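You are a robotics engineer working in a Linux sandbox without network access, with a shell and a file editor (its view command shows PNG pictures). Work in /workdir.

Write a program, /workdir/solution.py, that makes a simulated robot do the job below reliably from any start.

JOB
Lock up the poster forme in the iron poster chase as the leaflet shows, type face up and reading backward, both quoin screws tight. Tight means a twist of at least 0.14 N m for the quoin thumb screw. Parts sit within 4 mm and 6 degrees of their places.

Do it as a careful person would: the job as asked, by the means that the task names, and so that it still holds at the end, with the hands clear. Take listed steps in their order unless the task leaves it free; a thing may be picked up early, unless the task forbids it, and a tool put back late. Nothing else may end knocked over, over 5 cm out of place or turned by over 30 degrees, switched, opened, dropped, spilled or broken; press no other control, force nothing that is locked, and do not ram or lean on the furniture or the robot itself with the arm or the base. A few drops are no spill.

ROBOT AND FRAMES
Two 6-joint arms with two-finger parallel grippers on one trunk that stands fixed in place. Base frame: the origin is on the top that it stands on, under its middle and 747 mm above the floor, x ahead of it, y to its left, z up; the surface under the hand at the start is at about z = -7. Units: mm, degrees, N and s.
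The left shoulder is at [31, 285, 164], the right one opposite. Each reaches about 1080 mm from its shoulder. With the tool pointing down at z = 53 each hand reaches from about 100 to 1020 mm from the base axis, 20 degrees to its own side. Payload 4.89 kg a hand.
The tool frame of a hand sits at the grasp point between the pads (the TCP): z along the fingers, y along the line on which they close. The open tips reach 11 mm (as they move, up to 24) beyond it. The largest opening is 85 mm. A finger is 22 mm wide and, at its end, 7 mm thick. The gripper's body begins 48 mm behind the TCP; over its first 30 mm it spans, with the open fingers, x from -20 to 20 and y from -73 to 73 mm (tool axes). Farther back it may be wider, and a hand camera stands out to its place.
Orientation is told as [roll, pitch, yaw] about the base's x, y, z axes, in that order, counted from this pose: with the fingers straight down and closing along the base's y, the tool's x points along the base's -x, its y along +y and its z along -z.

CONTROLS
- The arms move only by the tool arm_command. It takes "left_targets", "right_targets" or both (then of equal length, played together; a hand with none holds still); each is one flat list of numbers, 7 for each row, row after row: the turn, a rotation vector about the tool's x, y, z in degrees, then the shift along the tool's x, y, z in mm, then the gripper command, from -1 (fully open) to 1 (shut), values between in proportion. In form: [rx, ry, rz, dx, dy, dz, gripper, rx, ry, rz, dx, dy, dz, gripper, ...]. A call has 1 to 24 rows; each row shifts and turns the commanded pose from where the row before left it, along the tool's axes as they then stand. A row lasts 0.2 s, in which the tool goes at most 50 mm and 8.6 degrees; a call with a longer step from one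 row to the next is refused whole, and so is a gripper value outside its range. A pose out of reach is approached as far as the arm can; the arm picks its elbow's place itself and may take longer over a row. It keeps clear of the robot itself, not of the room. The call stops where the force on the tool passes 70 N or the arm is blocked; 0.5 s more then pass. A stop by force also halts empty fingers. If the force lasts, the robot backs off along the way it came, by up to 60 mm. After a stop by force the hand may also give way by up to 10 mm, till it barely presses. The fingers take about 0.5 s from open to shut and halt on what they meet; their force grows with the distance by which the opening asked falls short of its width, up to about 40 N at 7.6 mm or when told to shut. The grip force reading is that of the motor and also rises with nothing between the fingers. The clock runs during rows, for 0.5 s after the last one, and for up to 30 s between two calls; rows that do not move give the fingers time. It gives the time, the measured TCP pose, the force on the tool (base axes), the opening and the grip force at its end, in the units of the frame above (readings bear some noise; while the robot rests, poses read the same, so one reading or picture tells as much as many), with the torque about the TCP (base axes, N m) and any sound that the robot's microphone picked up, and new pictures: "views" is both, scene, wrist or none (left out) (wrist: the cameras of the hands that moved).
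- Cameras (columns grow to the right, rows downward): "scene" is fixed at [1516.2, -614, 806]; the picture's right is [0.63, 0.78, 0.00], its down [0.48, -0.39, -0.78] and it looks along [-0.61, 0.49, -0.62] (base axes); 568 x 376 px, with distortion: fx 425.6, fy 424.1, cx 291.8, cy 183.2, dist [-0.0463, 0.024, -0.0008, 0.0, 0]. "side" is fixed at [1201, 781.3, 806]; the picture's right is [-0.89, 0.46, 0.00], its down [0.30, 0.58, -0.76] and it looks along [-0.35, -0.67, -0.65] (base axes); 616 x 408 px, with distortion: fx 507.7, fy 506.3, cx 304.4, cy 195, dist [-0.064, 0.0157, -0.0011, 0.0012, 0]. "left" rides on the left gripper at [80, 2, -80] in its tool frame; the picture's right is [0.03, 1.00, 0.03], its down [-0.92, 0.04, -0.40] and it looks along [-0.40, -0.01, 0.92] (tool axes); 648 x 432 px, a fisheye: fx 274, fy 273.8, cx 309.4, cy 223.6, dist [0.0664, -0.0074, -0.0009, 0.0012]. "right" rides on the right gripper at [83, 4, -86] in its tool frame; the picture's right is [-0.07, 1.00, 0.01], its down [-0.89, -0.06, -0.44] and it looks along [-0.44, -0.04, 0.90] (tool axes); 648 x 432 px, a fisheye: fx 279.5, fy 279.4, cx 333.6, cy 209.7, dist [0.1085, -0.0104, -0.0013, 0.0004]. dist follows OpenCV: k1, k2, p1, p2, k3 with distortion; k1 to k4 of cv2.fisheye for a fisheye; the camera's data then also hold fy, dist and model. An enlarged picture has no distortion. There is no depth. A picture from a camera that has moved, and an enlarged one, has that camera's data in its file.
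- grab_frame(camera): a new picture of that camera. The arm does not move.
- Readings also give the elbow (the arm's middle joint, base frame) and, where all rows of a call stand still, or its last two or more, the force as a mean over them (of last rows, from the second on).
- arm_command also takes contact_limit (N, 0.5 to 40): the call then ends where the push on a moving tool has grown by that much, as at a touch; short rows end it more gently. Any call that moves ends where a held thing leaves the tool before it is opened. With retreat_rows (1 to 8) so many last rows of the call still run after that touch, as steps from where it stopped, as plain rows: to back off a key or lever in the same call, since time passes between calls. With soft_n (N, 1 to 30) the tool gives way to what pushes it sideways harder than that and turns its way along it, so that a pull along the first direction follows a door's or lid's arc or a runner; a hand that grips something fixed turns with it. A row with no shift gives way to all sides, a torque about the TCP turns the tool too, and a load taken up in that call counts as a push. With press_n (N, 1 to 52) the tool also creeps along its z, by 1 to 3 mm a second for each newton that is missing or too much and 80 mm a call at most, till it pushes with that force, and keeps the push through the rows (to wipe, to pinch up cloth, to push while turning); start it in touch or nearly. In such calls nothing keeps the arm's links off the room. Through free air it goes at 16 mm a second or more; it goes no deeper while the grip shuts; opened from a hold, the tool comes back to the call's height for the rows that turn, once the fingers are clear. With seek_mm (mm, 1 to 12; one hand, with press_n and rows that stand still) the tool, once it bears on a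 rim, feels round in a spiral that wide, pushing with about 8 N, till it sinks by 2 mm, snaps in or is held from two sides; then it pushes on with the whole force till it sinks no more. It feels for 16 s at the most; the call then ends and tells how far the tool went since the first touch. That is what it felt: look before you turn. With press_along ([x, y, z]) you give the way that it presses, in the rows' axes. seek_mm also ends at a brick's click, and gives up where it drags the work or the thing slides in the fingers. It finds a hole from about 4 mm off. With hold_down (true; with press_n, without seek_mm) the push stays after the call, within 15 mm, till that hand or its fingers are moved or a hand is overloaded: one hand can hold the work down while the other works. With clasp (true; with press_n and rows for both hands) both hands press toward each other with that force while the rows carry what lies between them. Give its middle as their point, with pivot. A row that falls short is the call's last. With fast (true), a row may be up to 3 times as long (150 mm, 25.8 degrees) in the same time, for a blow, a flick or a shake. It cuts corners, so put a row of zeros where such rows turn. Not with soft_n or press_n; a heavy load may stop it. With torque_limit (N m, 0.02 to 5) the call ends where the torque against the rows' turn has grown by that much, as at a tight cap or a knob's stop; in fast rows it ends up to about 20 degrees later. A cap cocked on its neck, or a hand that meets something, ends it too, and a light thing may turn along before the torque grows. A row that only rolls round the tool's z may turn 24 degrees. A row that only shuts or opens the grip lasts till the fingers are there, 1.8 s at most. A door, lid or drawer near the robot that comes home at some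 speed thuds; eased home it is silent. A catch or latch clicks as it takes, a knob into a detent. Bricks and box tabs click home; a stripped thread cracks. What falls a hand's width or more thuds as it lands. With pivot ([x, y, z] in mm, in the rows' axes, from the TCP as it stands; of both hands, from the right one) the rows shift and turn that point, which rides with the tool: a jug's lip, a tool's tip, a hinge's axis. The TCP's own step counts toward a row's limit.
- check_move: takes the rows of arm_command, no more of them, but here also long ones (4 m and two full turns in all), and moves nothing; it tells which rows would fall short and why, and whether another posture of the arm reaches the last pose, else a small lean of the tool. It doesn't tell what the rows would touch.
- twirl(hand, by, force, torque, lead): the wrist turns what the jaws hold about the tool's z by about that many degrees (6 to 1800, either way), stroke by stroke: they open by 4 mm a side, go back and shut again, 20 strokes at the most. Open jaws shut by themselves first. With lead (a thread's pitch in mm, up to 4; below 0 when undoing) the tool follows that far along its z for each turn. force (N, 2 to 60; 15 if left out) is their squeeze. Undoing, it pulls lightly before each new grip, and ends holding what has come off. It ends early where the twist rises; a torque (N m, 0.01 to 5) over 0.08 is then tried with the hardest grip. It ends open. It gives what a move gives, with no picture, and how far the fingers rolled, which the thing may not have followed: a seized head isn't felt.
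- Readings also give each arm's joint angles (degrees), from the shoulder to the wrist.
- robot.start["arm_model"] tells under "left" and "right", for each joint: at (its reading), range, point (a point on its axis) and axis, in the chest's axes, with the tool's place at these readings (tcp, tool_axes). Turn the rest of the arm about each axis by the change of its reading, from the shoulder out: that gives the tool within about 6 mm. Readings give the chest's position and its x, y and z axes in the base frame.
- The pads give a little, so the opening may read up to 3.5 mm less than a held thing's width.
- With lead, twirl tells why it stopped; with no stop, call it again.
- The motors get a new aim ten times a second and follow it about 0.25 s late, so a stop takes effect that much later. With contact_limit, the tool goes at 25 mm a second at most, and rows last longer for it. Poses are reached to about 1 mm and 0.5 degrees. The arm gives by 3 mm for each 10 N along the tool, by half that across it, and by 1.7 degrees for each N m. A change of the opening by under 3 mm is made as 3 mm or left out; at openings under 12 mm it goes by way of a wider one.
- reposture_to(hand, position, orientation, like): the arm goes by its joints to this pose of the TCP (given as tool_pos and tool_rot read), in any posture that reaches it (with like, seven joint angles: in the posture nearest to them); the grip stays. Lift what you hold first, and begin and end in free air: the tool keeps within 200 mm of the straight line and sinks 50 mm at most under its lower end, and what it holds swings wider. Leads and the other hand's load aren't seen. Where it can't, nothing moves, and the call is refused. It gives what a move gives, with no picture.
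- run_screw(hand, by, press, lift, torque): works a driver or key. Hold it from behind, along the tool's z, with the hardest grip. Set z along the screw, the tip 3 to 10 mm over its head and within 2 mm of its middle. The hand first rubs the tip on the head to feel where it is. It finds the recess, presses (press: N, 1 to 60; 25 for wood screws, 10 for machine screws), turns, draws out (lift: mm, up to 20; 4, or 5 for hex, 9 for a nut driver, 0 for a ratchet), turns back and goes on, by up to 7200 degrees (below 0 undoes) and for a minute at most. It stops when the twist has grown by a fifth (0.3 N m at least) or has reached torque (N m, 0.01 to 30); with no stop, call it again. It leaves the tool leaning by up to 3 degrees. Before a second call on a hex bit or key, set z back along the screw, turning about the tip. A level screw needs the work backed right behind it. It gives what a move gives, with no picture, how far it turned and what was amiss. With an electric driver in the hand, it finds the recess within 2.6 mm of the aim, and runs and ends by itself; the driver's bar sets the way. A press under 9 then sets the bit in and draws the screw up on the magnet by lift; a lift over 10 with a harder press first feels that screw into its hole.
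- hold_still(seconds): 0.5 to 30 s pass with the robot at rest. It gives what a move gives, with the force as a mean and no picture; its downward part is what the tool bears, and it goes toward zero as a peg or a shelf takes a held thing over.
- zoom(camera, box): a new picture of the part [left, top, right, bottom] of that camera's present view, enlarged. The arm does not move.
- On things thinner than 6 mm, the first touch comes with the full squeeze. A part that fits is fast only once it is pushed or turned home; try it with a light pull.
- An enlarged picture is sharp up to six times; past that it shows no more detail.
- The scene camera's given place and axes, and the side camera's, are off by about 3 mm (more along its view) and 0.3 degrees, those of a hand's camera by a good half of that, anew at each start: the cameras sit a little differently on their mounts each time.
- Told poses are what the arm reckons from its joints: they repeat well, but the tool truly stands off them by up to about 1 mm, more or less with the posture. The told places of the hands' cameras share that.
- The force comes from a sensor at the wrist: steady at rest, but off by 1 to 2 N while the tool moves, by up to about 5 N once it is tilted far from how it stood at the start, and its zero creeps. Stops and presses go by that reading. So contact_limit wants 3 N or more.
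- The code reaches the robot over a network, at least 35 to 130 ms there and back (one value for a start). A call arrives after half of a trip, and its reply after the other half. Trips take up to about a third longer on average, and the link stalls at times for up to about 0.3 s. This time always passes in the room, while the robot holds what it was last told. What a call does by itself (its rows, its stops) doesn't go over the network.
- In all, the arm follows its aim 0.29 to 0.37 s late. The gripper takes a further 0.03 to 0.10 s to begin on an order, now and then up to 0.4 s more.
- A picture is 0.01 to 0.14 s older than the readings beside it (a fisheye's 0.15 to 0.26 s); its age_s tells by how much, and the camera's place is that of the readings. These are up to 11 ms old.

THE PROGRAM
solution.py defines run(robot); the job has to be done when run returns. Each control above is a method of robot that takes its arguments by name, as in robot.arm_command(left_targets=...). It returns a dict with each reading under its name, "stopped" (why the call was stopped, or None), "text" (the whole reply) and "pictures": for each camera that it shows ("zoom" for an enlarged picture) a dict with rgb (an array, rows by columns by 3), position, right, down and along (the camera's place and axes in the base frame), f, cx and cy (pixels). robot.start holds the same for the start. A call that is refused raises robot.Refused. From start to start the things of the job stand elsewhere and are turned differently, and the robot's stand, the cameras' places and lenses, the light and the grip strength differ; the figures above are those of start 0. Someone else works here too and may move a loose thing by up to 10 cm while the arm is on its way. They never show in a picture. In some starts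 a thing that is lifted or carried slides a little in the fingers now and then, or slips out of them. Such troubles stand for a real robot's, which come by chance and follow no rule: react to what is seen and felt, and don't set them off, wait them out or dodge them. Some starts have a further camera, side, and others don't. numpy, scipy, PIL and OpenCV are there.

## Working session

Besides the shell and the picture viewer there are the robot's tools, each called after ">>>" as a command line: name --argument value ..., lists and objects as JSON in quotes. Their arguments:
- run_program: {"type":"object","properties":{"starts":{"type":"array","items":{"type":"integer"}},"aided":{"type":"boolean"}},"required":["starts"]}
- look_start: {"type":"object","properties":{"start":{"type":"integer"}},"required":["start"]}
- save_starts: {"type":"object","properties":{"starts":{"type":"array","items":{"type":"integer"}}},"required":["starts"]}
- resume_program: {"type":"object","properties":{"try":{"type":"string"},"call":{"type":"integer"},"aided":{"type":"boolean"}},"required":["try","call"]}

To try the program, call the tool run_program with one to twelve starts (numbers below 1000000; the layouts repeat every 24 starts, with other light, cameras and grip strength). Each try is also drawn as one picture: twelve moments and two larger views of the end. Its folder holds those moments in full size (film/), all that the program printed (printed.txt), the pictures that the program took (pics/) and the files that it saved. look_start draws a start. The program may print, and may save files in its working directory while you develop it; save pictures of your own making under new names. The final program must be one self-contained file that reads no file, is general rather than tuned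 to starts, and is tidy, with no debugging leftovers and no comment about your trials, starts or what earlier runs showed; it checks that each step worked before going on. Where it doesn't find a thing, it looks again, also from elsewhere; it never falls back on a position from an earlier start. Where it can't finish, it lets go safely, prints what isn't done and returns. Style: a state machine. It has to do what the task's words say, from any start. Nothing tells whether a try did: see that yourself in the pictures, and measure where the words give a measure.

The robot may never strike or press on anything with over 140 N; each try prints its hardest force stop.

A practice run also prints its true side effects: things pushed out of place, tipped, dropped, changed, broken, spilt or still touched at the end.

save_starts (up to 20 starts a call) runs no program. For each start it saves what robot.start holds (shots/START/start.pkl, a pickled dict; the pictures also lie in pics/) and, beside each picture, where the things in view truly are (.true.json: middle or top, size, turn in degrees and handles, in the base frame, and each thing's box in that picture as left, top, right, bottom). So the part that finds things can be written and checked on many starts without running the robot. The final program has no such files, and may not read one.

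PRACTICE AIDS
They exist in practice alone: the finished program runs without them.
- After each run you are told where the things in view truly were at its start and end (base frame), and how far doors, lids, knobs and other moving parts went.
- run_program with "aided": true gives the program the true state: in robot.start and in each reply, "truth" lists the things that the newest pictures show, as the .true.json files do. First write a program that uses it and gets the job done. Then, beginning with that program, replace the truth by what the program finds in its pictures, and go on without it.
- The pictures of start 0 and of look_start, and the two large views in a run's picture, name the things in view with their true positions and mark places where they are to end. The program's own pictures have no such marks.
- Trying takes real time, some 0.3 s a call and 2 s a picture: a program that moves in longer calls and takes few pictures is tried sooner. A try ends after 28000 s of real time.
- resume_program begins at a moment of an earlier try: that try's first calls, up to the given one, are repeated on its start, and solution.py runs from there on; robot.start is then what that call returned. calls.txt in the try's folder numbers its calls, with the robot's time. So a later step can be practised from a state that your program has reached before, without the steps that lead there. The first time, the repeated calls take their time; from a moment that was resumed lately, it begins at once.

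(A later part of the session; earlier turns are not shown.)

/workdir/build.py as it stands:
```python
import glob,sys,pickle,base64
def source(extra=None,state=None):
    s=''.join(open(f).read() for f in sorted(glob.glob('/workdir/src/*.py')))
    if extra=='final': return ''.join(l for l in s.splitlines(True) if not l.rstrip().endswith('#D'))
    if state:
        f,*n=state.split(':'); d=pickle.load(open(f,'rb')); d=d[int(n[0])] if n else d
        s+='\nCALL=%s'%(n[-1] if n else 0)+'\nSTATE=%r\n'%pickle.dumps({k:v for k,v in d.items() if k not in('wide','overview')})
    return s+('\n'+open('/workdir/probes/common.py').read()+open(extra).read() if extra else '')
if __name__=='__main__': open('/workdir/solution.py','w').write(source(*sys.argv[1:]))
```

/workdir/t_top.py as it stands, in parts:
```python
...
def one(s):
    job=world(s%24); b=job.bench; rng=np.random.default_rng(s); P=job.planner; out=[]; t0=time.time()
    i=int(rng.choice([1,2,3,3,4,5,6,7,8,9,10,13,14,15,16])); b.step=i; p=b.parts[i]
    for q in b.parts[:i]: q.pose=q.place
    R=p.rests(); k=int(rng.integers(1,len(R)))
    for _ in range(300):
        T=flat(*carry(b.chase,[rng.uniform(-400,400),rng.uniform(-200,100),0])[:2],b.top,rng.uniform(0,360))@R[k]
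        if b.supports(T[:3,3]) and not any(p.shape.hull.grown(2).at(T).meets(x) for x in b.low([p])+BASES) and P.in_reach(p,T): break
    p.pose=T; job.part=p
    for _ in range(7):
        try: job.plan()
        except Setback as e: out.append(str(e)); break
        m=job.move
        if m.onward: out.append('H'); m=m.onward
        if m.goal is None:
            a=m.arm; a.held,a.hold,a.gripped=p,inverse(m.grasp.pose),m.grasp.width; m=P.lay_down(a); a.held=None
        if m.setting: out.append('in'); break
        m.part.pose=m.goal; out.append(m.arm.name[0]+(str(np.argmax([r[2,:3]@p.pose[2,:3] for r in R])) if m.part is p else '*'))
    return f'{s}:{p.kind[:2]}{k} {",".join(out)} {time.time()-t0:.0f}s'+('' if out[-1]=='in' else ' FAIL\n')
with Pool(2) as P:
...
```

```bash
cd /workdir && export OMP_NUM_THREADS=1 OPENBLAS_NUM_THREADS=1 && sed 's/i=int(rng.choice(\[1,2,3,3,4,5,6,7,8,9,10,13,14,15,16\]))/i=int(rng.choice([15,16]))/; s/{time.time()-t0:.0f}s/{T[:2,3].round()}/' t_top.py > t_tops.py && time python t_tops.py $(seq 100 147); cat src/65_raking.py
```

```text
100:sc3 l2,l0,in [775. 234.]; 101:sc3 in [ 703. -138.]; 102:sc1 l0,in [829. 206.]; 103:sc1 in [ 925. -310.]; 104:sc3 r2,in [ 834. -362.]; 105:sc2 in [ 971. -396.]; 106:sc3 r2,in [ 869. -421.]; 107:sc2 r2,in [ 944. -139.]; 108:sc3 r2,in [ 941. -193.]; 109:sc2 l0,in [743. 226.]; 110:sc3 r2,in [ 685. -258.]; 111:sc1 in [ 789. -340.]; 112:sc1 in [727. 266.]; 113:sc1 in [ 907. -406.]; 114:sc3 r2,in [ 829. -312.]; 115:sc3 r2,r0,in [ 906. -500.]; 116:sc1 in [729. 320.]; 117:sc3 in [ 813. -200.]; 118:sc3 l2,l0,in [906. 272.]; 119:sc3 l2,l0,in [723. 151.]; 120:sc3 l1,l0,in [ 945. -386.]; 121:sc2 in [ 649. -321.]; 122:sc3 r2,r0,in [ 839. -393.]; 123:sc3 r2,in [ 879. -481.]; 124:sc3 l2,l0,in [683. 141.]; 125:sc3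 in [ 745. -293.]; 126:sc1 l1,l0,in [948. 411.]; 127:sc1 in [ 887. -317.]; 128:sc2 r0,in [ 825. -340.]; 129:sc2 r1,in [ 358. -174.]; 130:sc2 in [ 810. -397.]; 131:sc2 r2,in [ 678. -438.]; 132:sc1 l1,in [761. 272.]; 133:sc3 l2,l0,in [807. 259.]; 134:sc3 r2,r0,in [ 710. -209.]; 135:sc2 r0,in [ 658. -237.]; 136:sc1 in [ 917. -374.]; 137:sc3 l0,in [ 815. -297.]; 138:sc2 l1,in [827. 216.]; 139:sc2 l0,in [958. 260.]; 140:sc3 r2,in [ 915. -235.]; 141:sc3 in [971. 478.]; 142:sc1 in [ 822. -385.]; 143:sc2 l1,in [839. 334.]; 144:sc3 l1,l0,in [ 931. -385.]; 145:sc2 in [ 613. -328.]; 146:sc3 l2,l0,in [973. 178.]; 147:sc3 l2,l0,in [822. 112.]; 

# ----------------------------------------------------------------------------
# Bringing in parts that no hand can take: with the finger tips, or with a stick
# ----------------------------------------------------------------------------
RAKES = {"side stick": 0, "beech stick": 5, "rule": 45, "quoin": 55}
FINGER_BLADE = Box(shift(Z * (tip_reach(0) - 19)) @ turn(Y * -90), np.array([19, FINGER_THICKNESS, FINGER_WIDTH / 2]))
RUN_UP, STRIDE, STRIDES = 7.0, 16.0, 9
DOUBTS = [(0, 0.33), (-2j, 0.33), (2j, 0.33), (0, 0.15), (0, 0.55)]  # errors of aim, with angles of friction


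@dataclass
class Stroke:
    """The tool goes `way` from `start`, which should bring the part to `end`, nearer by `gain`."""
    arm: Arm
    part: Part
    start: np.ndarray
    way: np.ndarray
    end: np.ndarray
    gain: float


@dataclass
class Slabs:
    """Many rectangles seen from above, in complex numbers: their middles, directions and half diagonals."""
    middle: np.ndarray
    facing: np.ndarray
    half: np.ndarray

    def __getitem__(self, which):
        return Slabs(self.middle[which], self.facing[which], self.half[which])

    def nearest(self, point):
        local = (point - self.middle) / self.facing
        return self.middle + self.facing * (np.clip(local.real, -self.half.real, self.half.real)
                                            + 1j * np.clip(local.imag, -self.half.imag, self.half.imag))

    def extent(self, way):
        local = way / self.facing
        return np.abs(local.real) * self.half.real + np.abs(local.imag) * self.half.imag

    def overlaps(self, other):
        """The four normals that could part each pair, pointing away from the other, and the overlap along each."""
        normals = np.array([self.facing, 1j * self.facing, other.facing, 1j * other.facing])
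        apart = ((self.middle - other.middle) / normals).real
        return normals * np.copysign(1, apart), self.extent(normals) + other.extent(normals) - np.abs(apart)


def shove(slabs, blades, friction):
    """Push each slab with its blade along the real axis; returns its shift and its turn after each stride."""
    slabs, blades, each = replace(slabs), replace(blades), np.arange(len(slabs.half))
    inertia, track = np.abs(slabs.half) ** 2 / 3, []
    for _ in range(8 * STRIDES + 1):
        track.append([slabs.middle, slabs.facing])
        blades.middle = blades.middle + STRIDE / 8
        normals, depths = slabs.overlaps(blades)
        side = depths.argmin(0)
        normal, depth = normals[side, each], np.maximum(depths.min(0), 0)
        corner = np.where(side < 2, blades.nearest(1e4 * normal), slabs.nearest(-1e4 * normal))
        swing = 1j * (slabs.nearest(blades.nearest(corner)) - slabs.middle)
        force = 1 - swing * swing.real / (inertia + np.abs(swing) ** 2)
        force = normal * np.exp(1j * np.clip(np.angle(force / normal), -friction, friction))
        spin = (force * swing.conj()).real / inertia
        amount = depth / ((force + swing * spin) / normal).real
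        slabs.middle, slabs.facing = slabs.middle + amount * force, slabs.facing * np.exp(1j * amount * spin)
    middles, facings = np.transpose(track[::8], (1, 2, 0))
    return middles - middles[:, :1], np.angle(facings / facings[:, :1], deg=True)


def rake_grasps(rake):
    """Pairs of like grasps, at one end of a long part and at the other."""
    length, width, _ = 2 * rake.shape.solids[0].half
    inset = 10 + RAKES[rake.kind] / 3
    return [[Grasp(turn(Z * end) @ shift(X * (inset - length / 2)) @ bite(width, 2.5, -tilt, flip), width, 0.0)
             for end in (0, 180)] for tilt, flip in ((10, 0), (10, 180), (32, 0), (32, 180), (52, 180))]


def blade_of(rake, hold):
    """A held rake as a box in the tool's frame, with its x toward the free end."""
    box = rake.shape.solids[0].at(hold)
    return Box(box.pose @ turn(Z * 180 * (box.pose[:3, 0] @ box.pose[:3, 3] < 0)), box.half)


class Raking:
    def __init__(self, planner):
        self.planner, self.rig, self.bench = planner, planner.rig, planner.bench

    @cached_property
    def easy_spots(self):
        """Where on the open bench a hand can come straight down."""
        spots = lattice(np.arange(-600, 601, 15), np.arange(-330, 241, 15), [0]).reshape(-1, 3)
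        spots = np.insert(carry(self.bench.chase, spots)[:, :2], 2, self.bench.top, 1)
        spots = spots[np.min([box.distance(spots) for box in self.bench.fixtures()], 0) > 40]
        easy = np.zeros(len(spots), bool)
        for arm in self.rig.arms:
            space = self.rig.space(arm, self.bench.parts)
            postures = arm.linkage.postures(flats(*spots.T, 0) @ bite(30, 2.5)) * [1, 1, 1, 1, 1, 0]
            easy |= np.median([space.arm_room(postures + [0, 0, 0, 0, 0, roll]) for roll in (-90, 0, 90)], 0) > 14
        return cKDTree(spots[easy, :2])

    def remoteness(self, part, poses):
        ends = part.shape.hull.pose[:3, 3] + np.outer([0, -1, 1], X) * max(part.shape.size[0] / 2 - 25, 0)
        points = placed_balls(poses.reshape(-1, 4, 4), np.insert(ends, 3, 0, 1))[..., :2]
        distances = self.easy_spots.query(points)[0]
        return (0.6 * distances[:, 0] + 0.4 * distances.min(1)).reshape(poses.shape[:-2])

    def candidates(self, part, blade):
        """Strokes of a blade from all sides: the heading of each, its first tool pose, the part and the blade."""
        stand = part.pose @ inverse(part.rest)
        half = np.ptp(carry(part.rest, part.shape.points), axis=0)[:2] @ [0.5, 0.5j]
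        tools, soles = [], []
        clearance = 7.5 if any(card.solids[1].distance(part.hull.points(30)).min() < 60 for card in self.bench.cards) else 4.5
        for pitch in (0, 20, 34, 47, 60, 75, 90, 110):
            tool = turn(Y * pitch) @ shift(X * -blade.half[0]) @ inverse(blade.pose)
            tools.append(shift(Z * (clearance - blade.at(tool).points(1e3)[:, 2].min())) @ tool)
            points = blade.at(tools[-1]).points(3)
            points = points[points[:, 2] < 17, :2]
            soles.append([(points.max(0) + sign * points.min(0)) @ [0.5, 0.5j] for sign in (1, -1)])
        yaws = np.arange(0, 360, 15)
        ahead = self.remoteness(part, np.array([shift(50 * toward(yaw)) @ part.pose for yaw in yaws]))
        yaws = yaws[ahead < self.remoteness(part, part.pose) + 8]
        sides = (0, 180, 90, -90, 72, -72, 108, -108)
        which, side, yaw, share = lattice(range(len(tools)), sides, yaws, range(-4, 5)).reshape(-1, 4).T
        ease = np.where((side == 180) & (which < 3), 0.5, 1)  # drawn at a low pitch, it may wedge on the part
        (centre, sole), facing = np.array(soles)[which].T, np.exp(1j * np.radians(side))
        slabs = Slabs(0 * sole, np.exp(1j * np.radians(heading(stand[:, 0]) - yaw)), half + 0 * sole)
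        tips = 0.22j * share * np.maximum(slabs.extent(1j), 36) - 260
        for _ in range(12):
            tips += np.maximum(-slabs.overlaps(Slabs(tips + facing * centre, facing, sole))[1].min(0) - RUN_UP, 0)
        starts = flats(*part.middle[:2], self.bench.top, yaw) @ flats(tips.real, tips.imag, 0, side)
        found = yaw, starts @ np.array(tools)[which], slabs, Slabs(tips + facing * centre, facing, sole), ease
        return [values[tips.real < 60] for values in found]

    def outcomes(self, part, yaws, slabs, blades, error, friction):
        """The part's pose after each stride of each stroke."""
        moved, turned = shove(slabs, replace(blades, middle=blades.middle + error), friction)
        moved = moved * np.exp(1j * np.radians(yaws))[:, None]
        return shift(part.middle) @ flats(moved.real, moved.imag, 0, turned) @ shift(-part.middle) @ part.pose

    def stroke(self, arm, part, rake=None, hold=None, margin=8.0):
        """The stroke that helps a part most, with a rake held so or with the shut fingers; None if none does."""
        blade = blade_of(rake, hold) if rake else FINGER_BLADE
        opening, space = 2 * blade.half[1] * bool(rake), self.rig.space(arm, [part, rake])
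        found = self.candidates(part, blade)
        free = space.arm_room(arm.linkage.postures(found[1]), opening) > margin
        if not free.any():
            return None
        yaws, starts, slabs, blades, ease = (values[free] for values in found)
        ends = np.array([self.outcomes(part, yaws, slabs, blades, *doubt) for doubt in DOUBTS])
        lengths = STRIDE * np.arange(STRIDES + 1)
        gains = ease[:, None] * (self.remoteness(part, part.pose) - self.remoteness(part, ends).max(0) - 0.05 * lengths)
        outline, best = np.insert(part.shape.hull.points(12), 3, 0, 1), None
        beside = [box for box in (*BASES, *space.tall, *space.low) if box.distance(part.middle) < 260]
        for index in np.argsort(-gains.max(1))[spread_out(len(gains), 100)]:
            points = placed_balls(ends[0, index], outline)[..., :3]
            room = np.min([box.distance(points) for box in beside] + [20 + 0 * points[..., 0]], 0)
            worth = gains[index] + 5 * (room.mean(1) - room[0].mean())
            worth *= np.cumprod((room.min(1) > min(room[0].min() - 1, 5)) & self.bench.supports(points.mean(1)))
            if worth.max() > (best.gain if best else 6):
                tools = np.array([shift(Z * HOVER), *(shift(toward(yaws[index]) * s) for s in lengths)]) @ starts[index]
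                free = space.arm_room(arm.linkage.postures(tools), opening) > margin
                free &= space.tip_room(tools, [*fingers(opening), *(rake.boxes(hold) if rake else [])]) > 3
                worth *= np.cumprod(free)[1:]
                step = worth.argmax()
                if worth[step] > (best.gain if best else 6):
                    way = toward(yaws[index]) * lengths[step]
                    best = Stroke(arm, part, starts[index], way, ends[0, index, step], worth[step])
        return best

    def nudges(self, part):
        """The best stroke of each hand's shut fingers, if it has one."""
        return filter(None, (self.stroke(arm, part) for arm in self.rig.arms))

    def next_move(self, part, margin, gain):
        """The move that takes a rake for a part, or lays one ready; None if no rake gains that much."""
        rakes = [one for one in self.bench.loose([part]) if one.kind in RAKES and self.planner.in_reach(one, one.pose)]
        moves, uses = [], {}
        for rake in rakes:
            if rake.kind not in uses:
                uses[rake.kind] = []
                for arm, pair in itertools.product(self.rig.arms, rake_grasps(rake)):
                    stroke = self.stroke(arm, part, rake, inverse(pair[0].pose), margin)
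                    if stroke and stroke.gain > gain:
                        cost = 12 * RAKES[rake.kind] - 2 * stroke.gain - 250 * self.planner.in_reach(part, stroke.end)
                        uses[rake.kind] += [(cost + 3000 / stroke.gain, arm, grasp, None) for grasp in pair]
            if uses[rake.kind]:
                moves += filter(None, [self.planner.move_toward(rake, sorted(uses[rake.kind], key=first))])
        return min(moves, key=lambda move: move.cost, default=None)
real	1m30.954s
user	2m51.656s
sys	0m1.256s
```

```bash
cd /workdir && export OMP_NUM_THREADS=1 OPENBLAS_NUM_THREADS=1 && cat t_job.py | tail -15; (time python t_job.py) 2>&1 | cut -c1-160 | tail -40
```

```text
            m.arm.held=None; m.part.pose=b.settled(m.part,shift(-2.5*m.setting.slid*m.part.place[:3,0])@m.goal); out.pop()
        def hand_over(s,m): m.arm.held=None; out.append('HAND'); s.pick(m.onward.arm,m.part,m.onward.grasp)
        def seat(s,m): m.arm.held=None; m.part.pose=m.part.place@shift(-7*Z); out.pop()
        def tighten(s,p,q):
            if not P.holds(p,[p.pose],head_grasps(p,range(0,180,15),[0]),margin=1): out.append('<NOTWIRL>')
            p.home=True
        def push(s,p,way,short,*a): p.pose=shift(way*(way@(p.place-p.pose)[:3,3]-short))@p.pose; p.home=not short
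        def sweep(s,k): k.part.pose=k.end; out.append(f'({k.part.kind[:2]}{k.gain:.0f})')
    job.hands=H(); job.raking_from=int(os.environ.get("RF",job.raking_from))
    def inspect(): job.inspected=job.part.kind if job.part else 'all'; return State.CHOOSE
    job.inspect=inspect; job.leave=lambda:State.END; job.recover=lambda:job.free_hand(job.busy_arm) if job.busy_arm else State.CHOOSE; off.PATIENCE=9
    job.run(State.CHOOSE); ok=all(p.near_place(4,6) for p in b.steps)
    print(s,'ok' if ok else 'FAIL',f(time.time()-t0,0),' '.join(out)[:400],flush=True)
    if not ok: cv2.imwrite(f'v/rake{s}.png',plot(job,[p for p in b.loose() if not P.in_reach(p,p.pose)])); pickle.dump([p.pose for p in b.parts],open(f'v/fail{s}.pkl','wb'))
with Pool(2) as P: P.map(one,[int(a) for a in sys.argv[1:]] or range(24),1)
1 ok 31 si:l (qu78)_ A:r_ qu:l_ qu:r~_
2 ok 37 ru:l_ si:l (qu120) (qu13)_ S:r_ be:r_ si:l_ qu:r_ sc:l_
0 ok 109 be:lb si:lb si:r (I14) (I16) (I23) (I52)_ si:r_ si:r (R45) (R15) (R50) (P89) (P13)_ ru:l_ si:r (P46)_ I:r_ R:r_ P:lb E:r_ be:l~_ si:r_ qu:l_ sc:l_
3 ok 42 be:lb ru:rb si:r (qu45) (qu50) (qu50)_ A:r_ be:l_ si:r_ qu:l~_ sc:l_
4 ok 55 be:r_ N:rb I:r~_ ru:l_ (qu19) be:lb be:r (L52)_ si:l_ qu:l_
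5 ok 70 be:lb ru:l~_ be:l_ be:l (E87)_ be:lb be:r (A27) (A108)_ E:r_ S:r_ si:l_ qu:l_
6 ok 25 be:lb be:l (R107) (ru60) (si128) (qu76)_ R:r_ ru:lb E:r_ be:l_
7 ok 48 P:r_ ru:l_ si:l_ si:r (qu65) (qu33)_ L:r_ be:l~b si:rb qu:r_ qu:r~b sc:l_
9 ok 13 qu:r~_
10 ok 17 ru:r~b si:l_ qu:l_
8 ok 87 be:lb si:rb si:r (T72) (N86) (N79)_ T:r_ P:r_ si:r (S54)_ be:l (qu46)_ S:r_ si:r_ qu:lb qu:l_
11 ok 54 be:l_ si:l_ si:r (I27) (I89) (L96) (be62)_ S:r_ be:l~_ si:r_ qu:l~_
12 ok 48 be:lb be:l (T94) (ru37) (ru23) (qu48) (ru15)_ T:lb R:r_ P:r_ ru:lb si:r (E122)_ qu:l_
14 ok 36 be:lb P:r_ ru:lb si:r_ si:r (E98) (S106) (be109) (qu23)_ si:l_ qu:l~_
13 ok 49 be:lb ru:lb be:l~_ be:l (E33)_ E:r_ A:r_ si:l_
15 ok 14 si:r_
16 ok 29 (N7) si:r (I85)_ N:r_ be:r_ qu:l_
17 ok 32 be:l~b I:r_ si:l~_ si:r (be121)_ be:r_ si:l_
19 ok 29 be:rb si:r (I108)_ R:r_ ru:rb be:l~_
18 ok 71 be:r_ ru:lb qu:l (be124) (sc53) (sc8)_ si:r~_ si:r (sc55)_ be:r~_ qu:r_ <Setback: no hand can take the letter L.> (L31) L:r_ si:rb sc:r_
20 ok 45 be:lb si:r (R33) (ru109) (A64)_ R:r_ si:rb si:l (be81)_ A:r_ be:l_ si:l_ <NOTWIRL>
22 ok 43 si:l (P21)_ si:l_ si:r (P16) (E72)_ P:rb ru:l_ S:r_ be:r~_
21 ok 81 be:l_ be:lb si:lb si:r_ si:r (I87) (P18) (P12) (P49)_ P:r_ ru:l_ si:r (S23) (S8) (S64) (be6) (be13) (be50) (be7) (be19)_ L:r_ A:rb S:rb be:r~_ si:r_ qu
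23 ok 29 be:rb (P78) P:r_ ru:l_ (si39) si:l (be58) (sc24) (sc21)_

real	9m11.819s
user	17m46.033s
sys	0m16.958s
```

```bash
cd /workdir && python build.py probes/full.py && cat probes/full.py | head -60; cat sb.sh r.sh; df -h /workdir | tail -1
```

```text
def main(robot):
    job=Job(robot)
    if 'STATE' in globals(): restore(job,pickle.loads(STATE)); job.run(State.CHOOSE)
    else: job.run()
for d in runs/$1*; do echo "== $d"; awk '/^\[/{n=$1} /Setback|!!/{ if ($0 !~ /fingers rolled|first touch/) {s=$0; sub(/^ +/,"",s); sub(/Setback: the /,"",s); sub(/; the commanded.*/,"",s); if (s==p) c++; else {if (c) printf " x%d", c+1; printf "%s%s %s", (p?"\n":""), n, substr(s,1,150); c=0}; p=s}} END{if (c) printf " x%d", c+1; print ""}' $d/log.txt; done
r () 
{ 
    echo "=== $1";
    awk -v a=$2 -v z=$3 '/^\[/{n=substr($1,2)+0} n>=a&&n<=z' runs/$1/log.txt | grep -v "see [A-Z] \|lead\|leant" | cut -c1-120
}
/dev/vda        252G  6.5G   75G   8% /
```

>>> run_program --starts '[144,145,146,147,148,149,155,158,162,164,165,167]'

```text
start 144: the program ran to its end; ended at 2658 s after 1420 calls; force stops 0; side effects: none; picture: runs/034_start144/film.png
truly, at the start (base frame, mm): poster letter p middle [978.0, 9.0, 5.0], turned -169.0 degrees; poster letter r middle [1035.0, -88.0, 5.0], turned -88.0 degrees; poster letter i middle [1070.0, -278.0, 5.0], turned -137.0 degrees; poster letter n middle [797.0, -385.0, 5.0], turned 136.0 degrees; poster letter t middle [814.0, -306.0, 5.0], turned -156.0 degrees; poster letter s middle [717.0, -246.0, 5.0], turned -169.0 degrees; poster letter a middle [882.0, -384.0, 5.0], turned 33.0 degrees; poster letter l middle [749.0, -311.0, 5.0], turned -66.0 degrees; poster letter e middle [889.0, -196.0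, 5.0], turned 155.0 degrees; beech furniture stick middle [864.0, 286.0, 2.0], turned 176.0 degrees; beech furniture stick middle [680.0, 167.0, 2.0], turned -79.0 degrees; brass rule middle [911.0, 153.0, 5.0], turned -2.0 degrees; red side stick middle [782.0, 174.0, 2.0], turned -79.0 degrees; steel quoin middle [731.0, 226.0, 6.0], turned -74.0 degrees; steel quoin middle [788.0, -524.0, 6.0], turned -110.0 degrees; quoin thumb screw middle [654.0, 497.0, 7.0], turned 153.0 degrees
truly, at the end (base frame, mm): poster letter p middle [737.0, -13.0, 18.0], turned 96.0 degrees; poster letter r middle [740.0, -45.0, 18.0], turned 96.0 degrees; poster letter i middle [743.0, -70.0, 18.0], turned 96.0 degrees; poster letter n middle [746.0, -95.0, 18.0], turned 96.0 degrees; poster letter t middle [749.0, -127.0, 18.0], turned 96.0 degrees; poster letter s middle [801.0, -10.0, 18.0], turned 96.0 degrees; poster letter a middle [805.0, -48.0, 18.0], turned 96.0 degrees; poster letter l middle [809.0, -85.0, 18.0], turned 96.0 degrees; poster letter e middle [813.0, -118.0, 18.0], turned 96.0 degrees; beech furniture stick middle [708.0, -73.0, 14.0], turned -84.0 degrees; beech furniture stick middle [841.0, -59.0, 14.0], turned 96.0 degrees; brass rule middle [775.0, -66.0, 18.0], turned -84.0 degrees; red side stick middle [777.0, 17.0, 14.0], turned 5.0 degrees; steel quoin middle [774.0, 35.0, 18.0], turned -175.0 degrees; steel quoin middle [862.0, -57.0, 18.0], turned 95.0 degrees; quoin thumb screw middle [862.0, -57.0, 30.0], turned -65.0 degrees
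locked {1: 7, 13: 2, 15: 5, 16: 10}

start 145: the program ran to its end; ended at 1435 s after 777 calls; force stops 0; side effects: none; picture: runs/034_start145/film.png
truly, at the start (base frame, mm): poster letter p middle [766.0, -447.0, 5.0], turned -128.0 degrees; poster letter r middle [671.0, -424.0, 5.0], turned 149.0 degrees; poster letter i middle [584.0, -414.0, 5.0], turned 16.0 degrees; poster letter n middle [925.0, -373.0, 5.0], turned -164.0 degrees; poster letter t middle [871.0, -471.0, 5.0], turned -175.0 degrees; poster letter s middle [608.0, -338.0, 5.0], turned -81.0 degrees; poster letter a middle [767.0, -316.0, 5.0], turned 176.0 degrees; poster letter l middle [884.0, -215.0, 5.0], turned -127.0 degrees; poster letter e middle [837.0, -326.0, 5.0], turned -10.0 degrees; beech furniture stick middle [715.0, 73.0, 1.0], turned -94.0 degrees; beech furniture stick middle [765.0, 91.0, 1.0], turned -82.0 degrees; brass rule middle [711.0, -590.0, 5.0], turned -30.0 degrees; red side stick middle [662.0, 193.0, 1.0], turned 102.0 degrees; steel quoin middle [989.0, -84.0, 5.0], turned 120.0 degrees; steel quoin middle [654.0, 369.0, 5.0], turned 164.0 degrees; quoin thumb screw middle [868.0, -128.0, 7.0], turned -48.0 degrees
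truly, at the end (base frame, mm): poster letter p middle [661.0, -111.0, 17.0], turned 86.0 degrees; poster letter r middle [658.0, -143.0, 17.0], turned 86.0 degrees; poster letter i middle [656.0, -168.0, 17.0], turned -94.0 degrees; poster letter n middle [655.0, -194.0, 17.0], turned 86.0 degrees; poster letter t middle [652.0, -226.0, 17.0], turned 86.0 degrees; poster letter s middle [725.0, -118.0, 17.0], turned 86.0 degrees; poster letter a middle [722.0, -157.0, 17.0], turned 86.0 degrees; poster letter l middle [720.0, -195.0, 17.0], turned 86.0 degrees; poster letter e middle [717.0, -229.0, 17.0], turned 86.0 degrees; beech furniture stick middle [621.0, -165.0, 14.0], turned -94.0 degrees; beech furniture stick middle [757.0, -175.0, 14.0], turned -94.0 degrees; brass rule middle [689.0, -170.0, 17.0], turned 86.0 degrees; red side stick middle [707.0, -89.0, 14.0], turned -4.0 degrees; steel quoin middle [777.0, -177.0, 18.0], turned 86.0 degrees; steel quoin middle [706.0, -69.0, 18.0], turned -5.0 degrees; quoin thumb screw middle [777.0, -177.0, 30.0], turned -22.0 degrees
locked {}

start 146: the program ran to its end; ended at 1743 s after 908 calls; force stops 0; side effects: none; picture: runs/034_start146/film.png
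truly, at the start (base frame, mm): poster letter p middle [919.0, -460.0, 2.0], turned -78.0 degrees; poster letter r middle [779.0, -505.0, 2.0], turned -166.0 degrees; poster letter i middle [664.0, -564.0, 2.0], turned -118.0 degrees; poster letter n middle [704.0, -283.0, 2.0], turned -73.0 degrees; poster letter t middle [916.0, -389.0, 2.0], turned 76.0 degrees; poster letter s middle [996.0, -302.0, 2.0], turned -68.0 degrees; poster letter a middle [788.0, -289.0, 2.0], turned -99.0 degrees; poster letter l middle [661.0, -473.0, 2.0], turned -54.0 degrees; poster letter e middle [727.0, -402.0, 2.0], turned -48.0 degrees; beech furniture stick middle [812.0, 118.0, -1.0], turned -94.0 degrees; beech furniture stick middle [769.0, 105.0, -1.0], turned 84.0 degrees; brass rule middle [892.0, 117.0, 2.0], turned 89.0 degrees; red side stick middle [713.0, 147.0, -1.0], turned 77.0 degrees; steel quoin middle [990.0, -43.0, 3.0], turned 90.0 degrees; steel quoin middle [779.0, -617.0, 3.0], turned -159.0 degrees; quoin thumb screw middle [956.0, 384.0, 4.0], turned 51.0 degrees
truly, at the end (base frame, mm): poster letter p middle [745.0, -84.0, 15.0], turned 83.0 degrees; poster letter r middle [741.0, -116.0, 15.0], turned 83.0 degrees; poster letter i middle [738.0, -140.0, 15.0], turned -97.0 degrees; poster letter n middle [735.0, -165.0, 15.0], turned 83.0 degrees; poster letter t middle [731.0, -197.0, 15.0], turned 83.0 degrees; poster letter s middle [808.0, -94.0, 15.0], turned 83.0 degrees; poster letter a middle [803.0, -133.0, 15.0], turned 83.0 degrees; poster letter l middle [799.0, -169.0, 15.0], turned 83.0 degrees; poster letter e middle [795.0, -202.0, 15.0], turned 83.0 degrees; beech furniture stick middle [704.0, -136.0, 11.0], turned -97.0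 degrees; beech furniture stick middle [836.0, -152.0, 11.0], turned -97.0 degrees; brass rule middle [770.0, -144.0, 15.0], turned -97.0 degrees; red side stick middle [791.0, -65.0, 11.0], turned -7.0 degrees; steel quoin middle [792.0, -45.0, 15.0], turned -8.0 degrees; steel quoin middle [855.0, -154.0, 15.0], turned -97.0 degrees; quoin thumb screw middle [855.0, -154.0, 27.0], turned 52.0 degrees
locked {13: 2}

start 147: the program ran to its end; ended at 1985 s after 1108 calls; force stops 0; side effects: none; picture: runs/034_start147/film.png
truly, at the start (base frame, mm): poster letter p middle [905.0, -445.0, 9.0], turned 137.0 degrees; poster letter r middle [696.0, -293.0, 9.0], turned -7.0 degrees; poster letter i middle [815.0, -258.0, 9.0], turned 97.0 degrees; poster letter n middle [954.0, -318.0, 9.0], turned -137.0 degrees; poster letter t middle [800.0, -472.0, 9.0], turned -17.0 degrees; poster letter s middle [678.0, -369.0, 9.0], turned -63.0 degrees; poster letter a middle [974.0, -159.0, 9.0], turned -81.0 degrees; poster letter l middle [776.0, -321.0, 9.0], turned 5.0 degrees; poster letter e middle [983.0, -467.0, 9.0], turned -13.0 degrees; beech furniture stick middle [886.0, 147.0, 5.0], turned 90.0 degrees; beech furniture stick middle [998.0, 333.0, 5.0], turned 6.0 degrees; brass rule middle [834.0, 142.0, 9.0], turned 84.0 degrees; red side stick middle [762.0, 121.0, 5.0], turned -83.0 degrees; steel quoin middle [1041.0, -40.0, 9.0], turned 83.0 degrees; steel quoin middle [784.0, -593.0, 9.0], turned -37.0 degrees; quoin thumb screw middle [841.0, 390.0, 11.0], turned 126.0 degrees
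truly, at the end (base frame, mm): poster letter p middle [751.0, -70.0, 21.0], turned 83.0 degrees; poster letter r middle [747.0, -101.0, 21.0], turned 83.0 degrees; poster letter i middle [745.0, -124.0, 21.0], turned -97.0 degrees; poster letter n middle [742.0, -149.0, 21.0], turned 83.0 degrees; poster letter t middle [738.0, -179.0, 21.0], turned 83.0 degrees; poster letter s middle [811.0, -80.0, 21.0], turned 83.0 degrees; poster letter a middle [807.0, -117.0, 21.0], turned 83.0 degrees; poster letter l middle [803.0, -152.0, 21.0], turned 83.0 degrees; poster letter e middle [799.0, -184.0, 21.0], turned 83.0 degrees; beech furniture stick middle [838.0, -135.0, 17.0], turned -97.0 degrees; beech furniture stick middle [712.0, -121.0, 17.0], turned -97.0 degrees; brass rule middle [775.0, -128.0, 21.0], turned 83.0 degrees; red side stick middle [794.0, -52.0, 17.0], turned -8.0 degrees; steel quoin middle [796.0, -34.0, 21.0], turned -8.0 degrees; steel quoin middle [857.0, -138.0, 21.0], turned 82.0 degrees; quoin thumb screw middle [857.0, -138.0, 33.0], turned 70.0 degrees
locked {7: 3, 13: 2, 14: 3}

start 148: the program ran to its end; ended at 4099 s after 1216 calls; force stops 0; side effects: none; picture: runs/034_start148/film.png
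truly, at the start (base frame, mm): poster letter p middle [647.0, -447.0, 2.0], turned -139.0 degrees; poster letter r middle [916.0, -357.0, 2.0], turned 9.0 degrees; poster letter i middle [997.0, -376.0, 2.0], turned 48.0 degrees; poster letter n middle [932.0, -49.0, 2.0], turned -152.0 degrees; poster letter t middle [799.0, -350.0, 2.0], turned -91.0 degrees; poster letter s middle [738.0, -449.0, 2.0], turned 9.0 degrees; poster letter a middle [940.0, -226.0, 2.0], turned 7.0 degrees; poster letter l middle [1054.0, -251.0, 2.0], turned -172.0 degrees; poster letter e middle [707.0, -357.0, 2.0], turned 131.0 degrees; beech furniture stick middle [865.0, 426.0, -1.0], turned -7.0 degrees; beech furniture stick middle [733.0, 161.0, -1.0], turned 86.0 degrees; brass rule middle [826.0, 146.0, 2.0], turned 83.0 degrees; red side stick middle [689.0, 176.0, -1.0], turned 82.0 degrees; steel quoin middle [958.0, 154.0, 3.0], turned 156.0 degrees; steel quoin middle [809.0, -573.0, 3.0], turned 128.0 degrees; quoin thumb screw middle [777.0, 178.0, 4.0], turned 68.0 degrees
truly, at the end (base frame, mm): poster letter p middle [716.0, -53.0, 15.0], turned 86.0 degrees; poster letter r middle [714.0, -86.0, 15.0], turned 86.0 degrees; poster letter i middle [712.0, -111.0, 15.0], turned 86.0 degrees; poster letter n middle [710.0, -137.0, 15.0], turned 86.0 degrees; poster letter t middle [708.0, -169.0, 15.0], turned 86.0 degrees; poster letter s middle [781.0, -61.0, 15.0], turned 86.0 degrees; poster letter a middle [778.0, -100.0, 15.0], turned 86.0 degrees; poster letter l middle [775.0, -137.0, 15.0], turned 86.0 degrees; poster letter e middle [773.0, -171.0, 15.0], turned 86.0 degrees; beech furniture stick middle [812.0, -118.0, 11.0], turned 86.0 degrees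; beech furniture stick middle [677.0, -108.0, 11.0], turned -94.0 degrees; brass rule middle [744.0, -113.0, 15.0], turned 86.0 degrees; red side stick middle [762.0, -31.0, 11.0], turned -4.0 degrees; steel quoin middle [763.0, -12.0, 15.0], turned 176.0 degrees; steel quoin middle [833.0, -119.0, 15.0], turned -95.0 degrees; quoin thumb screw middle [833.0, -119.0, 28.0], turned -16.0 degrees
Not done: the screw is not in its place {7: 3, 16: 19}

start 149: the program ran to its end; ended at 1241 s after 618 calls; force stops 0; side effects: none; picture: runs/034_start149/film.png
truly, at the start (base frame, mm): poster letter p middle [810.0, -160.0, 10.0], turned -97.0 degrees; poster letter r middle [704.0, -161.0, 10.0], turned 113.0 degrees; poster letter i middle [666.0, -444.0, 10.0], turned -52.0 degrees; poster letter n middle [961.0, -356.0, 10.0], turned 173.0 degrees; poster letter t middle [860.0, -223.0, 10.0], turned -159.0 degrees; poster letter s middle [927.0, -132.0, 10.0], turned -97.0 degrees; poster letter a middle [1054.0, -65.0, 10.0], turned 14.0 degrees; poster letter l middle [891.0, -469.0, 10.0], turned 83.0 degrees; poster letter e middle [977.0, 10.0, 10.0], turned -116.0 degrees; beech furniture stick middle [900.0, 278.0, 6.0], turned 88.0 degrees; beech furniture stick middle [798.0, 190.0, 6.0], turned 3.0 degrees; brass rule middle [729.0, 295.0, 10.0], turned 93.0 degrees; red side stick middle [694.0, 284.0, 6.0], turned 89.0 degrees; steel quoin middle [992.0, 215.0, 10.0], turned -160.0 degrees; steel quoin middle [804.0, -375.0, 10.0], turned 30.0 degrees; quoin thumb screw middle [896.0, 529.0, 11.0], turned -56.0 degrees
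truly, at the end (base frame, mm): poster letter p middle [810.0, -160.0, 10.0], turned -97.0 degrees; poster letter r middle [704.0, -161.0, 10.0], turned 113.0 degrees; poster letter i middle [666.0, -444.0, 10.0], turned -52.0 degrees; poster letter n middle [961.0, -356.0, 10.0], turned 173.0 degrees; poster letter t middle [860.0, -223.0, 10.0], turned -159.0 degrees; poster letter s middle [927.0, -132.0, 10.0], turned -97.0 degrees; poster letter a middle [1054.0, -65.0, 10.0], turned 14.0 degrees; poster letter l middle [891.0, -469.0, 10.0], turned 83.0 degrees; poster letter e middle [977.0, 10.0, 10.0], turned -116.0 degrees; beech furniture stick middle [900.0, 278.0, 6.0], turned 88.0 degrees; beech furniture stick middle [798.0, 190.0, 6.0], turned 3.0 degrees; brass rule middle [729.0, 295.0, 10.0], turned 93.0 degrees; red side stick middle [694.0, 284.0, 6.0], turned 89.0 degrees; steel quoin middle [992.0, 215.0, 10.0], turned -160.0 degrees; steel quoin middle [804.0, -375.0, 10.0], turned 30.0 degrees; quoin thumb screw middle [896.0, 529.0, 11.0], turned -56.0 degrees
Not done: the chase was not found {0: 18}

start 155: the program ran to its end; ended at 2253 s after 1207 calls; force stops 0; side effects: none; picture: runs/034_start155/film.png
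truly, at the start (base frame, mm): poster letter p middle [683.0, -612.0, 2.0], turned 57.0 degrees; poster letter r middle [849.0, -420.0, 2.0], turned 150.0 degrees; poster letter i middle [1073.0, -326.0, 2.0], turned -16.0 degrees; poster letter n middle [748.0, -485.0, 2.0], turned 90.0 degrees; poster letter t middle [819.0, -314.0, 2.0], turned 170.0 degrees; poster letter s middle [952.0, -126.0, 2.0], turned -137.0 degrees; poster letter a middle [943.0, -360.0, 2.0], turned 74.0 degrees; poster letter l middle [985.0, -197.0, 2.0], turned 78.0 degrees; poster letter e middle [734.0, -380.0, 2.0], turned 144.0 degrees; beech furniture stick middle [920.0, 368.0, -1.0], turned -126.0 degrees; beech furniture stick middle [957.0, 56.0, -1.0], turned -160.0 degrees; brass rule middle [797.0, 117.0, 2.0], turned 89.0 degrees; red side stick middle [737.0, 248.0, -1.0], turned -84.0 degrees; steel quoin middle [946.0, 179.0, 3.0], turned -24.0 degrees; steel quoin middle [871.0, -531.0, 3.0], turned 173.0 degrees; quoin thumb screw middle [743.0, 84.0, 4.0], turned 124.0 degrees
truly, at the end (base frame, mm): poster letter p middle [742.0, -78.0, 14.0], turned 88.0 degrees; poster letter r middle [742.0, -108.0, 14.0], turned 88.0 degrees; poster letter i middle [741.0, -131.0, 14.0], turned 88.0 degrees; poster letter n middle [740.0, -155.0, 14.0], turned 88.0 degrees; poster letter t middle [739.0, -185.0, 14.0], turned 88.0 degrees; poster letter s middle [803.0, -82.0, 14.0], turned 88.0 degrees; poster letter a middle [801.0, -118.0, 14.0], turned 88.0 degrees; poster letter l middle [800.0, -153.0, 14.0], turned 88.0 degrees; poster letter e middle [800.0, -185.0, 14.0], turned 88.0 degrees; beech furniture stick middle [708.0, -130.0, 10.0], turned -92.0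 degrees; beech furniture stick middle [834.0, -134.0, 10.0], turned -92.0 degrees; brass rule middle [771.0, -132.0, 14.0], turned -92.0 degrees; red side stick middle [784.0, -55.0, 10.0], turned -2.0 degrees; steel quoin middle [783.0, -37.0, 14.0], turned -3.0 degrees; steel quoin middle [853.0, -135.0, 14.0], turned -93.0 degrees; quoin thumb screw middle [853.0, -135.0, 26.0], turned 72.0 degrees
locked {0: 2, 1: 6, 16: 10}

start 158: the program ran to its end; ended at 2131 s after 1097 calls; force stops 0; side effects: none; picture: runs/034_start158/film.png
truly, at the start (base frame, mm): poster letter p middle [661.0, -225.0, 7.0], turned -35.0 degrees; poster letter r middle [760.0, -462.0, 7.0], turned -154.0 degrees; poster letter i middle [836.0, -372.0, 7.0], turned -48.0 degrees; poster letter n middle [732.0, -253.0, 7.0], turned -18.0 degrees; poster letter t middle [828.0, -231.0, 7.0], turned -31.0 degrees; poster letter s middle [954.0, -60.0, 7.0], turned 92.0 degrees; poster letter a middle [694.0, -326.0, 7.0], turned 79.0 degrees; poster letter l middle [837.0, -508.0, 7.0], turned 38.0 degrees; poster letter e middle [1002.0, -202.0, 7.0], turned -43.0 degrees; beech furniture stick middle [941.0, 42.0, 3.0], turned -58.0 degrees; beech furniture stick middle [701.0, 419.0, 3.0], turned 50.0 degrees; brass rule middle [787.0, 206.0, 7.0], turned 119.0 degrees; red side stick middle [709.0, 187.0, 3.0], turned -87.0 degrees; steel quoin middle [982.0, 162.0, 7.0], turned 0.0 degrees; steel quoin middle [679.0, -506.0, 7.0], turned 91.0 degrees; quoin thumb screw middle [665.0, 308.0, 9.0], turned -171.0 degrees
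truly, at the end (base frame, mm): poster letter p middle [712.0, -16.0, 19.0], turned 88.0 degrees; poster letter r middle [711.0, -46.0, 19.0], turned 88.0 degrees; poster letter i middle [711.0, -70.0, 19.0], turned 88.0 degrees; poster letter n middle [710.0, -94.0, 19.0], turned 88.0 degrees; poster letter t middle [709.0, -125.0, 19.0], turned 88.0 degrees; poster letter s middle [774.0, -19.0, 19.0], turned 88.0 degrees; poster letter a middle [773.0, -57.0, 19.0], turned 88.0 degrees; poster letter l middle [772.0, -92.0, 19.0], turned 88.0 degrees; poster letter e middle [771.0, -125.0, 19.0], turned 88.0 degrees; beech furniture stick middle [806.0, -73.0, 15.0], turned 88.0 degrees; beech furniture stick middle [677.0, -69.0, 15.0], turned 88.0 degrees; brass rule middle [742.0, -71.0, 19.0], turned 88.0 degrees; red side stick middle [755.0, 7.0, 15.0], turned 178.0 degrees; steel quoin middle [755.0, 26.0, 19.0], turned 177.0 degrees; steel quoin middle [825.0, -73.0, 19.0], turned -93.0 degrees; quoin thumb screw middle [755.0, 26.0, 31.0], turned -41.0 degrees
locked {7: 4, 11: 2, 12: 3}

start 162: the program ran to its end; ended at 1946 s after 1076 calls; force stops 0; side effects: none; picture: runs/034_start162/film.png
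truly, at the start (base frame, mm): poster letter p middle [917.0, -360.0, 5.0], turned -31.0 degrees; poster letter r middle [807.0, -341.0, 5.0], turned -50.0 degrees; poster letter i middle [941.0, -430.0, 5.0], turned 170.0 degrees; poster letter n middle [888.0, -281.0, 5.0], turned 83.0 degrees; poster letter t middle [721.0, -510.0, 5.0], turned -58.0 degrees; poster letter s middle [731.0, -261.0, 5.0], turned -150.0 degrees; poster letter a middle [801.0, -244.0, 5.0], turned -21.0 degrees; poster letter l middle [949.0, -126.0, 5.0], turned -20.0 degrees; poster letter e middle [663.0, -269.0, 5.0], turned -86.0 degrees; beech furniture stick middle [747.0, 184.0, 2.0], turned 77.0 degrees; beech furniture stick middle [901.0, 87.0, 2.0], turned -83.0 degrees; brass rule middle [808.0, 209.0, 5.0], turned 101.0 degrees; red side stick middle [704.0, 214.0, 2.0], turned 86.0 degrees; steel quoin middle [830.0, 515.0, 6.0], turned 159.0 degrees; steel quoin middle [807.0, -164.0, 6.0], turned -18.0 degrees; quoin thumb screw middle [963.0, 68.0, 7.0], turned -157.0 degrees
truly, at the end (base frame, mm): poster letter p middle [735.0, 32.0, 17.0], turned 87.0 degrees; poster letter r middle [733.0, 4.0, 17.0], turned 87.0 degrees; poster letter i middle [732.0, -19.0, 17.0], turned -93.0 degrees; poster letter n middle [731.0, -42.0, 17.0], turned 87.0 degrees; poster letter t middle [729.0, -71.0, 17.0], turned 87.0 degrees; poster letter s middle [793.0, 27.0, 17.0], turned 87.0 degrees; poster letter a middle [791.0, -8.0, 17.0], turned 87.0 degrees; poster letter l middle [789.0, -41.0, 17.0], turned 87.0 degrees; poster letter e middle [787.0, -72.0, 17.0], turned 87.0 degrees; beech furniture stick middle [701.0, -17.0, 13.0], turned 87.0 degrees; beech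 furniture stick middle [821.0, -24.0, 13.0], turned -93.0 degrees; brass rule middle [761.0, -20.0, 17.0], turned -93.0 degrees; red side stick middle [777.0, 53.0, 13.0], turned -4.0 degrees; steel quoin middle [779.0, 70.0, 17.0], turned 176.0 degrees; steel quoin middle [840.0, -25.0, 17.0], turned 86.0 degrees; quoin thumb screw middle [779.0, 70.0, 28.0], turned -117.0 degrees
locked {7: 8, 12: 2}

start 164: the program ran to its end; ended at 1853 s after 1000 calls; force stops 0; side effects: none; picture: runs/034_start164/film.png
truly, at the start (base frame, mm): poster letter p middle [877.0, -322.0, 11.0], turned 139.0 degrees; poster letter r middle [1031.0, -125.0, 11.0], turned -119.0 degrees; poster letter i middle [663.0, -343.0, 11.0], turned 45.0 degrees; poster letter n middle [861.0, -214.0, 11.0], turned 106.0 degrees; poster letter t middle [766.0, -175.0, 11.0], turned -3.0 degrees; poster letter s middle [681.0, -229.0, 11.0], turned -125.0 degrees; poster letter a middle [994.0, -47.0, 11.0], turned 98.0 degrees; poster letter l middle [801.0, -340.0, 11.0], turned -162.0 degrees; poster letter e middle [798.0, -269.0, 11.0], turned -95.0 degrees; beech furniture stick middle [840.0, 215.0, 7.0], turned 84.0 degrees; beech furniture stick middle [1015.0, 272.0, 7.0], turned -148.0 degrees; brass rule middle [959.0, 137.0, 11.0], turned -62.0 degrees; red side stick middle [785.0, 234.0, 7.0], turned 78.0 degrees; steel quoin middle [889.0, 533.0, 11.0], turned 10.0 degrees; steel quoin middle [862.0, -452.0, 11.0], turned 7.0 degrees; quoin thumb screw middle [942.0, 370.0, 13.0], turned -128.0 degrees
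truly, at the end (base frame, mm): poster letter p middle [748.0, 40.0, 22.0], turned 85.0 degrees; poster letter r middle [746.0, 10.0, 22.0], turned 85.0 degrees; poster letter i middle [744.0, -13.0, 22.0], turned 85.0 degrees; poster letter n middle [742.0, -37.0, 22.0], turned 85.0 degrees; poster letter t middle [739.0, -67.0, 22.0], turned 85.0 degrees; poster letter s middle [808.0, 33.0, 22.0], turned 85.0 degrees; poster letter a middle [805.0, -4.0, 22.0], turned 85.0 degrees; poster letter l middle [802.0, -38.0, 22.0], turned 85.0 degrees; poster letter e middle [799.0, -70.0, 22.0], turned 85.0 degrees; beech furniture stick middle [711.0, -10.0, 19.0], turned -95.0 degrees; beech furniture stick middle [836.0, -21.0, 19.0], turned -95.0 degrees; brass rule middle [774.0, -15.0, 22.0], turned -95.0 degrees; red side stick middle [791.0, 60.0, 19.0], turned -5.0 degrees; steel quoin middle [792.0, 78.0, 23.0], turned -6.0 degrees; steel quoin middle [855.0, -23.0, 23.0], turned -96.0 degrees; quoin thumb screw middle [855.0, -23.0, 34.0], turned -2.0 degrees
locked {1: 2, 7: 3}

start 165: the program ran to its end; ended at 2595 s after 1404 calls; force stops 0; side effects: none; picture: runs/034_start165/film.png
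truly, at the start (base frame, mm): poster letter p middle [1072.0, -89.0, 6.0], turned -85.0 degrees; poster letter r middle [755.0, -176.0, 6.0], turned 26.0 degrees; poster letter i middle [999.0, -101.0, 6.0], turned 68.0 degrees; poster letter n middle [739.0, -435.0, 6.0], turned 49.0 degrees; poster letter t middle [911.0, -373.0, 6.0], turned -62.0 degrees; poster letter s middle [950.0, -33.0, 6.0], turned 70.0 degrees; poster letter a middle [786.0, -84.0, 6.0], turned -99.0 degrees; poster letter l middle [906.0, -111.0, 6.0], turned 139.0 degrees; poster letter e middle [729.0, -270.0, 6.0], turned 74.0 degrees; beech furniture stick middle [759.0, 356.0, 2.0], turned -89.0 degrees; beech furniture stick middle [974.0, 78.0, 2.0], turned -85.0 degrees; brass rule middle [802.0, 285.0, 6.0], turned 87.0 degrees; red side stick middle [697.0, 464.0, 2.0], turned 98.0 degrees; steel quoin middle [877.0, 294.0, 6.0], turned -93.0 degrees; steel quoin middle [841.0, -283.0, 6.0], turned -34.0 degrees; quoin thumb screw middle [847.0, 393.0, 7.0], turned -158.0 degrees
truly, at the end (base frame, mm): poster letter p middle [745.0, 105.0, 17.0], turned 92.0 degrees; poster letter r middle [745.0, 77.0, 17.0], turned 92.0 degrees; poster letter i middle [746.0, 55.0, 17.0], turned -88.0 degrees; poster letter n middle [747.0, 32.0, 17.0], turned 92.0 degrees; poster letter t middle [748.0, 3.0, 17.0], turned 92.0 degrees; poster letter s middle [802.0, 105.0, 17.0], turned 92.0 degrees; poster letter a middle [803.0, 71.0, 17.0], turned 92.0 degrees; poster letter l middle [804.0, 38.0, 17.0], turned 92.0 degrees; poster letter e middle [805.0, 7.0, 17.0], turned 92.0 degrees; beech furniture stick middle [715.0, 54.0, 13.0], turned -88.0 degrees; beech furniture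 stick middle [835.0, 58.0, 13.0], turned -88.0 degrees; brass rule middle [775.0, 56.0, 17.0], turned 92.0 degrees; red side stick middle [782.0, 129.0, 13.0], turned -178.0 degrees; steel quoin middle [853.0, 58.0, 17.0], turned 91.0 degrees; steel quoin middle [780.0, 146.0, 17.0], turned -179.0 degrees; quoin thumb screw middle [853.0, 58.0, 28.0], turned 69.0 degrees
locked {1: 6}

start 167: the program ran to its end; ended at 1871 s after 1062 calls; force stops 2, the hardest at 95 N; side effects: none; picture: runs/034_start167/film.png
truly, at the start (base frame, mm): poster letter p middle [929.0, -56.0, 11.0], turned -112.0 degrees; poster letter r middle [792.0, -218.0, 11.0], turned 49.0 degrees; poster letter i middle [897.0, -371.0, 11.0], turned -94.0 degrees; poster letter n middle [866.0, -193.0, 11.0], turned -80.0 degrees; poster letter t middle [702.0, -509.0, 11.0], turned -91.0 degrees; poster letter s middle [870.0, -527.0, 11.0], turned 31.0 degrees; poster letter a middle [683.0, -242.0, 11.0], turned 24.0 degrees; poster letter l middle [752.0, -284.0, 11.0], turned 61.0 degrees; poster letter e middle [907.0, -276.0, 11.0], turned -78.0 degrees; beech furniture stick middle [1001.0, 111.0, 8.0], turned 109.0 degrees; beech furniture stick middle [777.0, 182.0, 8.0], turned 76.0 degrees; brass rule middle [736.0, 425.0, 11.0], turned 91.0 degrees; red side stick middle [685.0, 215.0, 8.0], turned -94.0 degrees; steel quoin middle [866.0, 154.0, 12.0], turned 84.0 degrees; steel quoin middle [686.0, -376.0, 12.0], turned -5.0 degrees; quoin thumb screw middle [895.0, 48.0, 13.0], turned 143.0 degrees
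truly, at the end (base frame, mm): poster letter p middle [723.0, -1.0, 24.0], turned 87.0 degrees; poster letter r middle [721.0, -32.0, 24.0], turned 87.0 degrees; poster letter i middle [720.0, -56.0, 24.0], turned -93.0 degrees; poster letter n middle [718.0, -81.0, 24.0], turned 87.0 degrees; poster letter t middle [716.0, -113.0, 24.0], turned 87.0 degrees; poster letter s middle [785.0, -6.0, 24.0], turned 87.0 degrees; poster letter a middle [783.0, -44.0, 24.0], turned 87.0 degrees; poster letter l middle [781.0, -80.0, 24.0], turned 87.0 degrees; poster letter e middle [779.0, -114.0, 24.0], turned 87.0 degrees; beech furniture stick middle [817.0, -62.0, 20.0], turned 86.0 degrees; beech furniture stick middle [686.0, -54.0, 20.0], turned 87.0 degrees; brass rule middle [751.0, -58.0, 24.0], turned -93.0 degrees; red side stick middle [767.0, 22.0, 20.0], turned 176.0 degrees; steel quoin middle [767.0, 40.0, 24.0], turned 176.0 degrees; steel quoin middle [836.0, -63.0, 24.0], turned 86.0 degrees; quoin thumb screw middle [836.0, -63.0, 36.0], turned -98.0 degrees
locked {7: 3, 16: 2}
```

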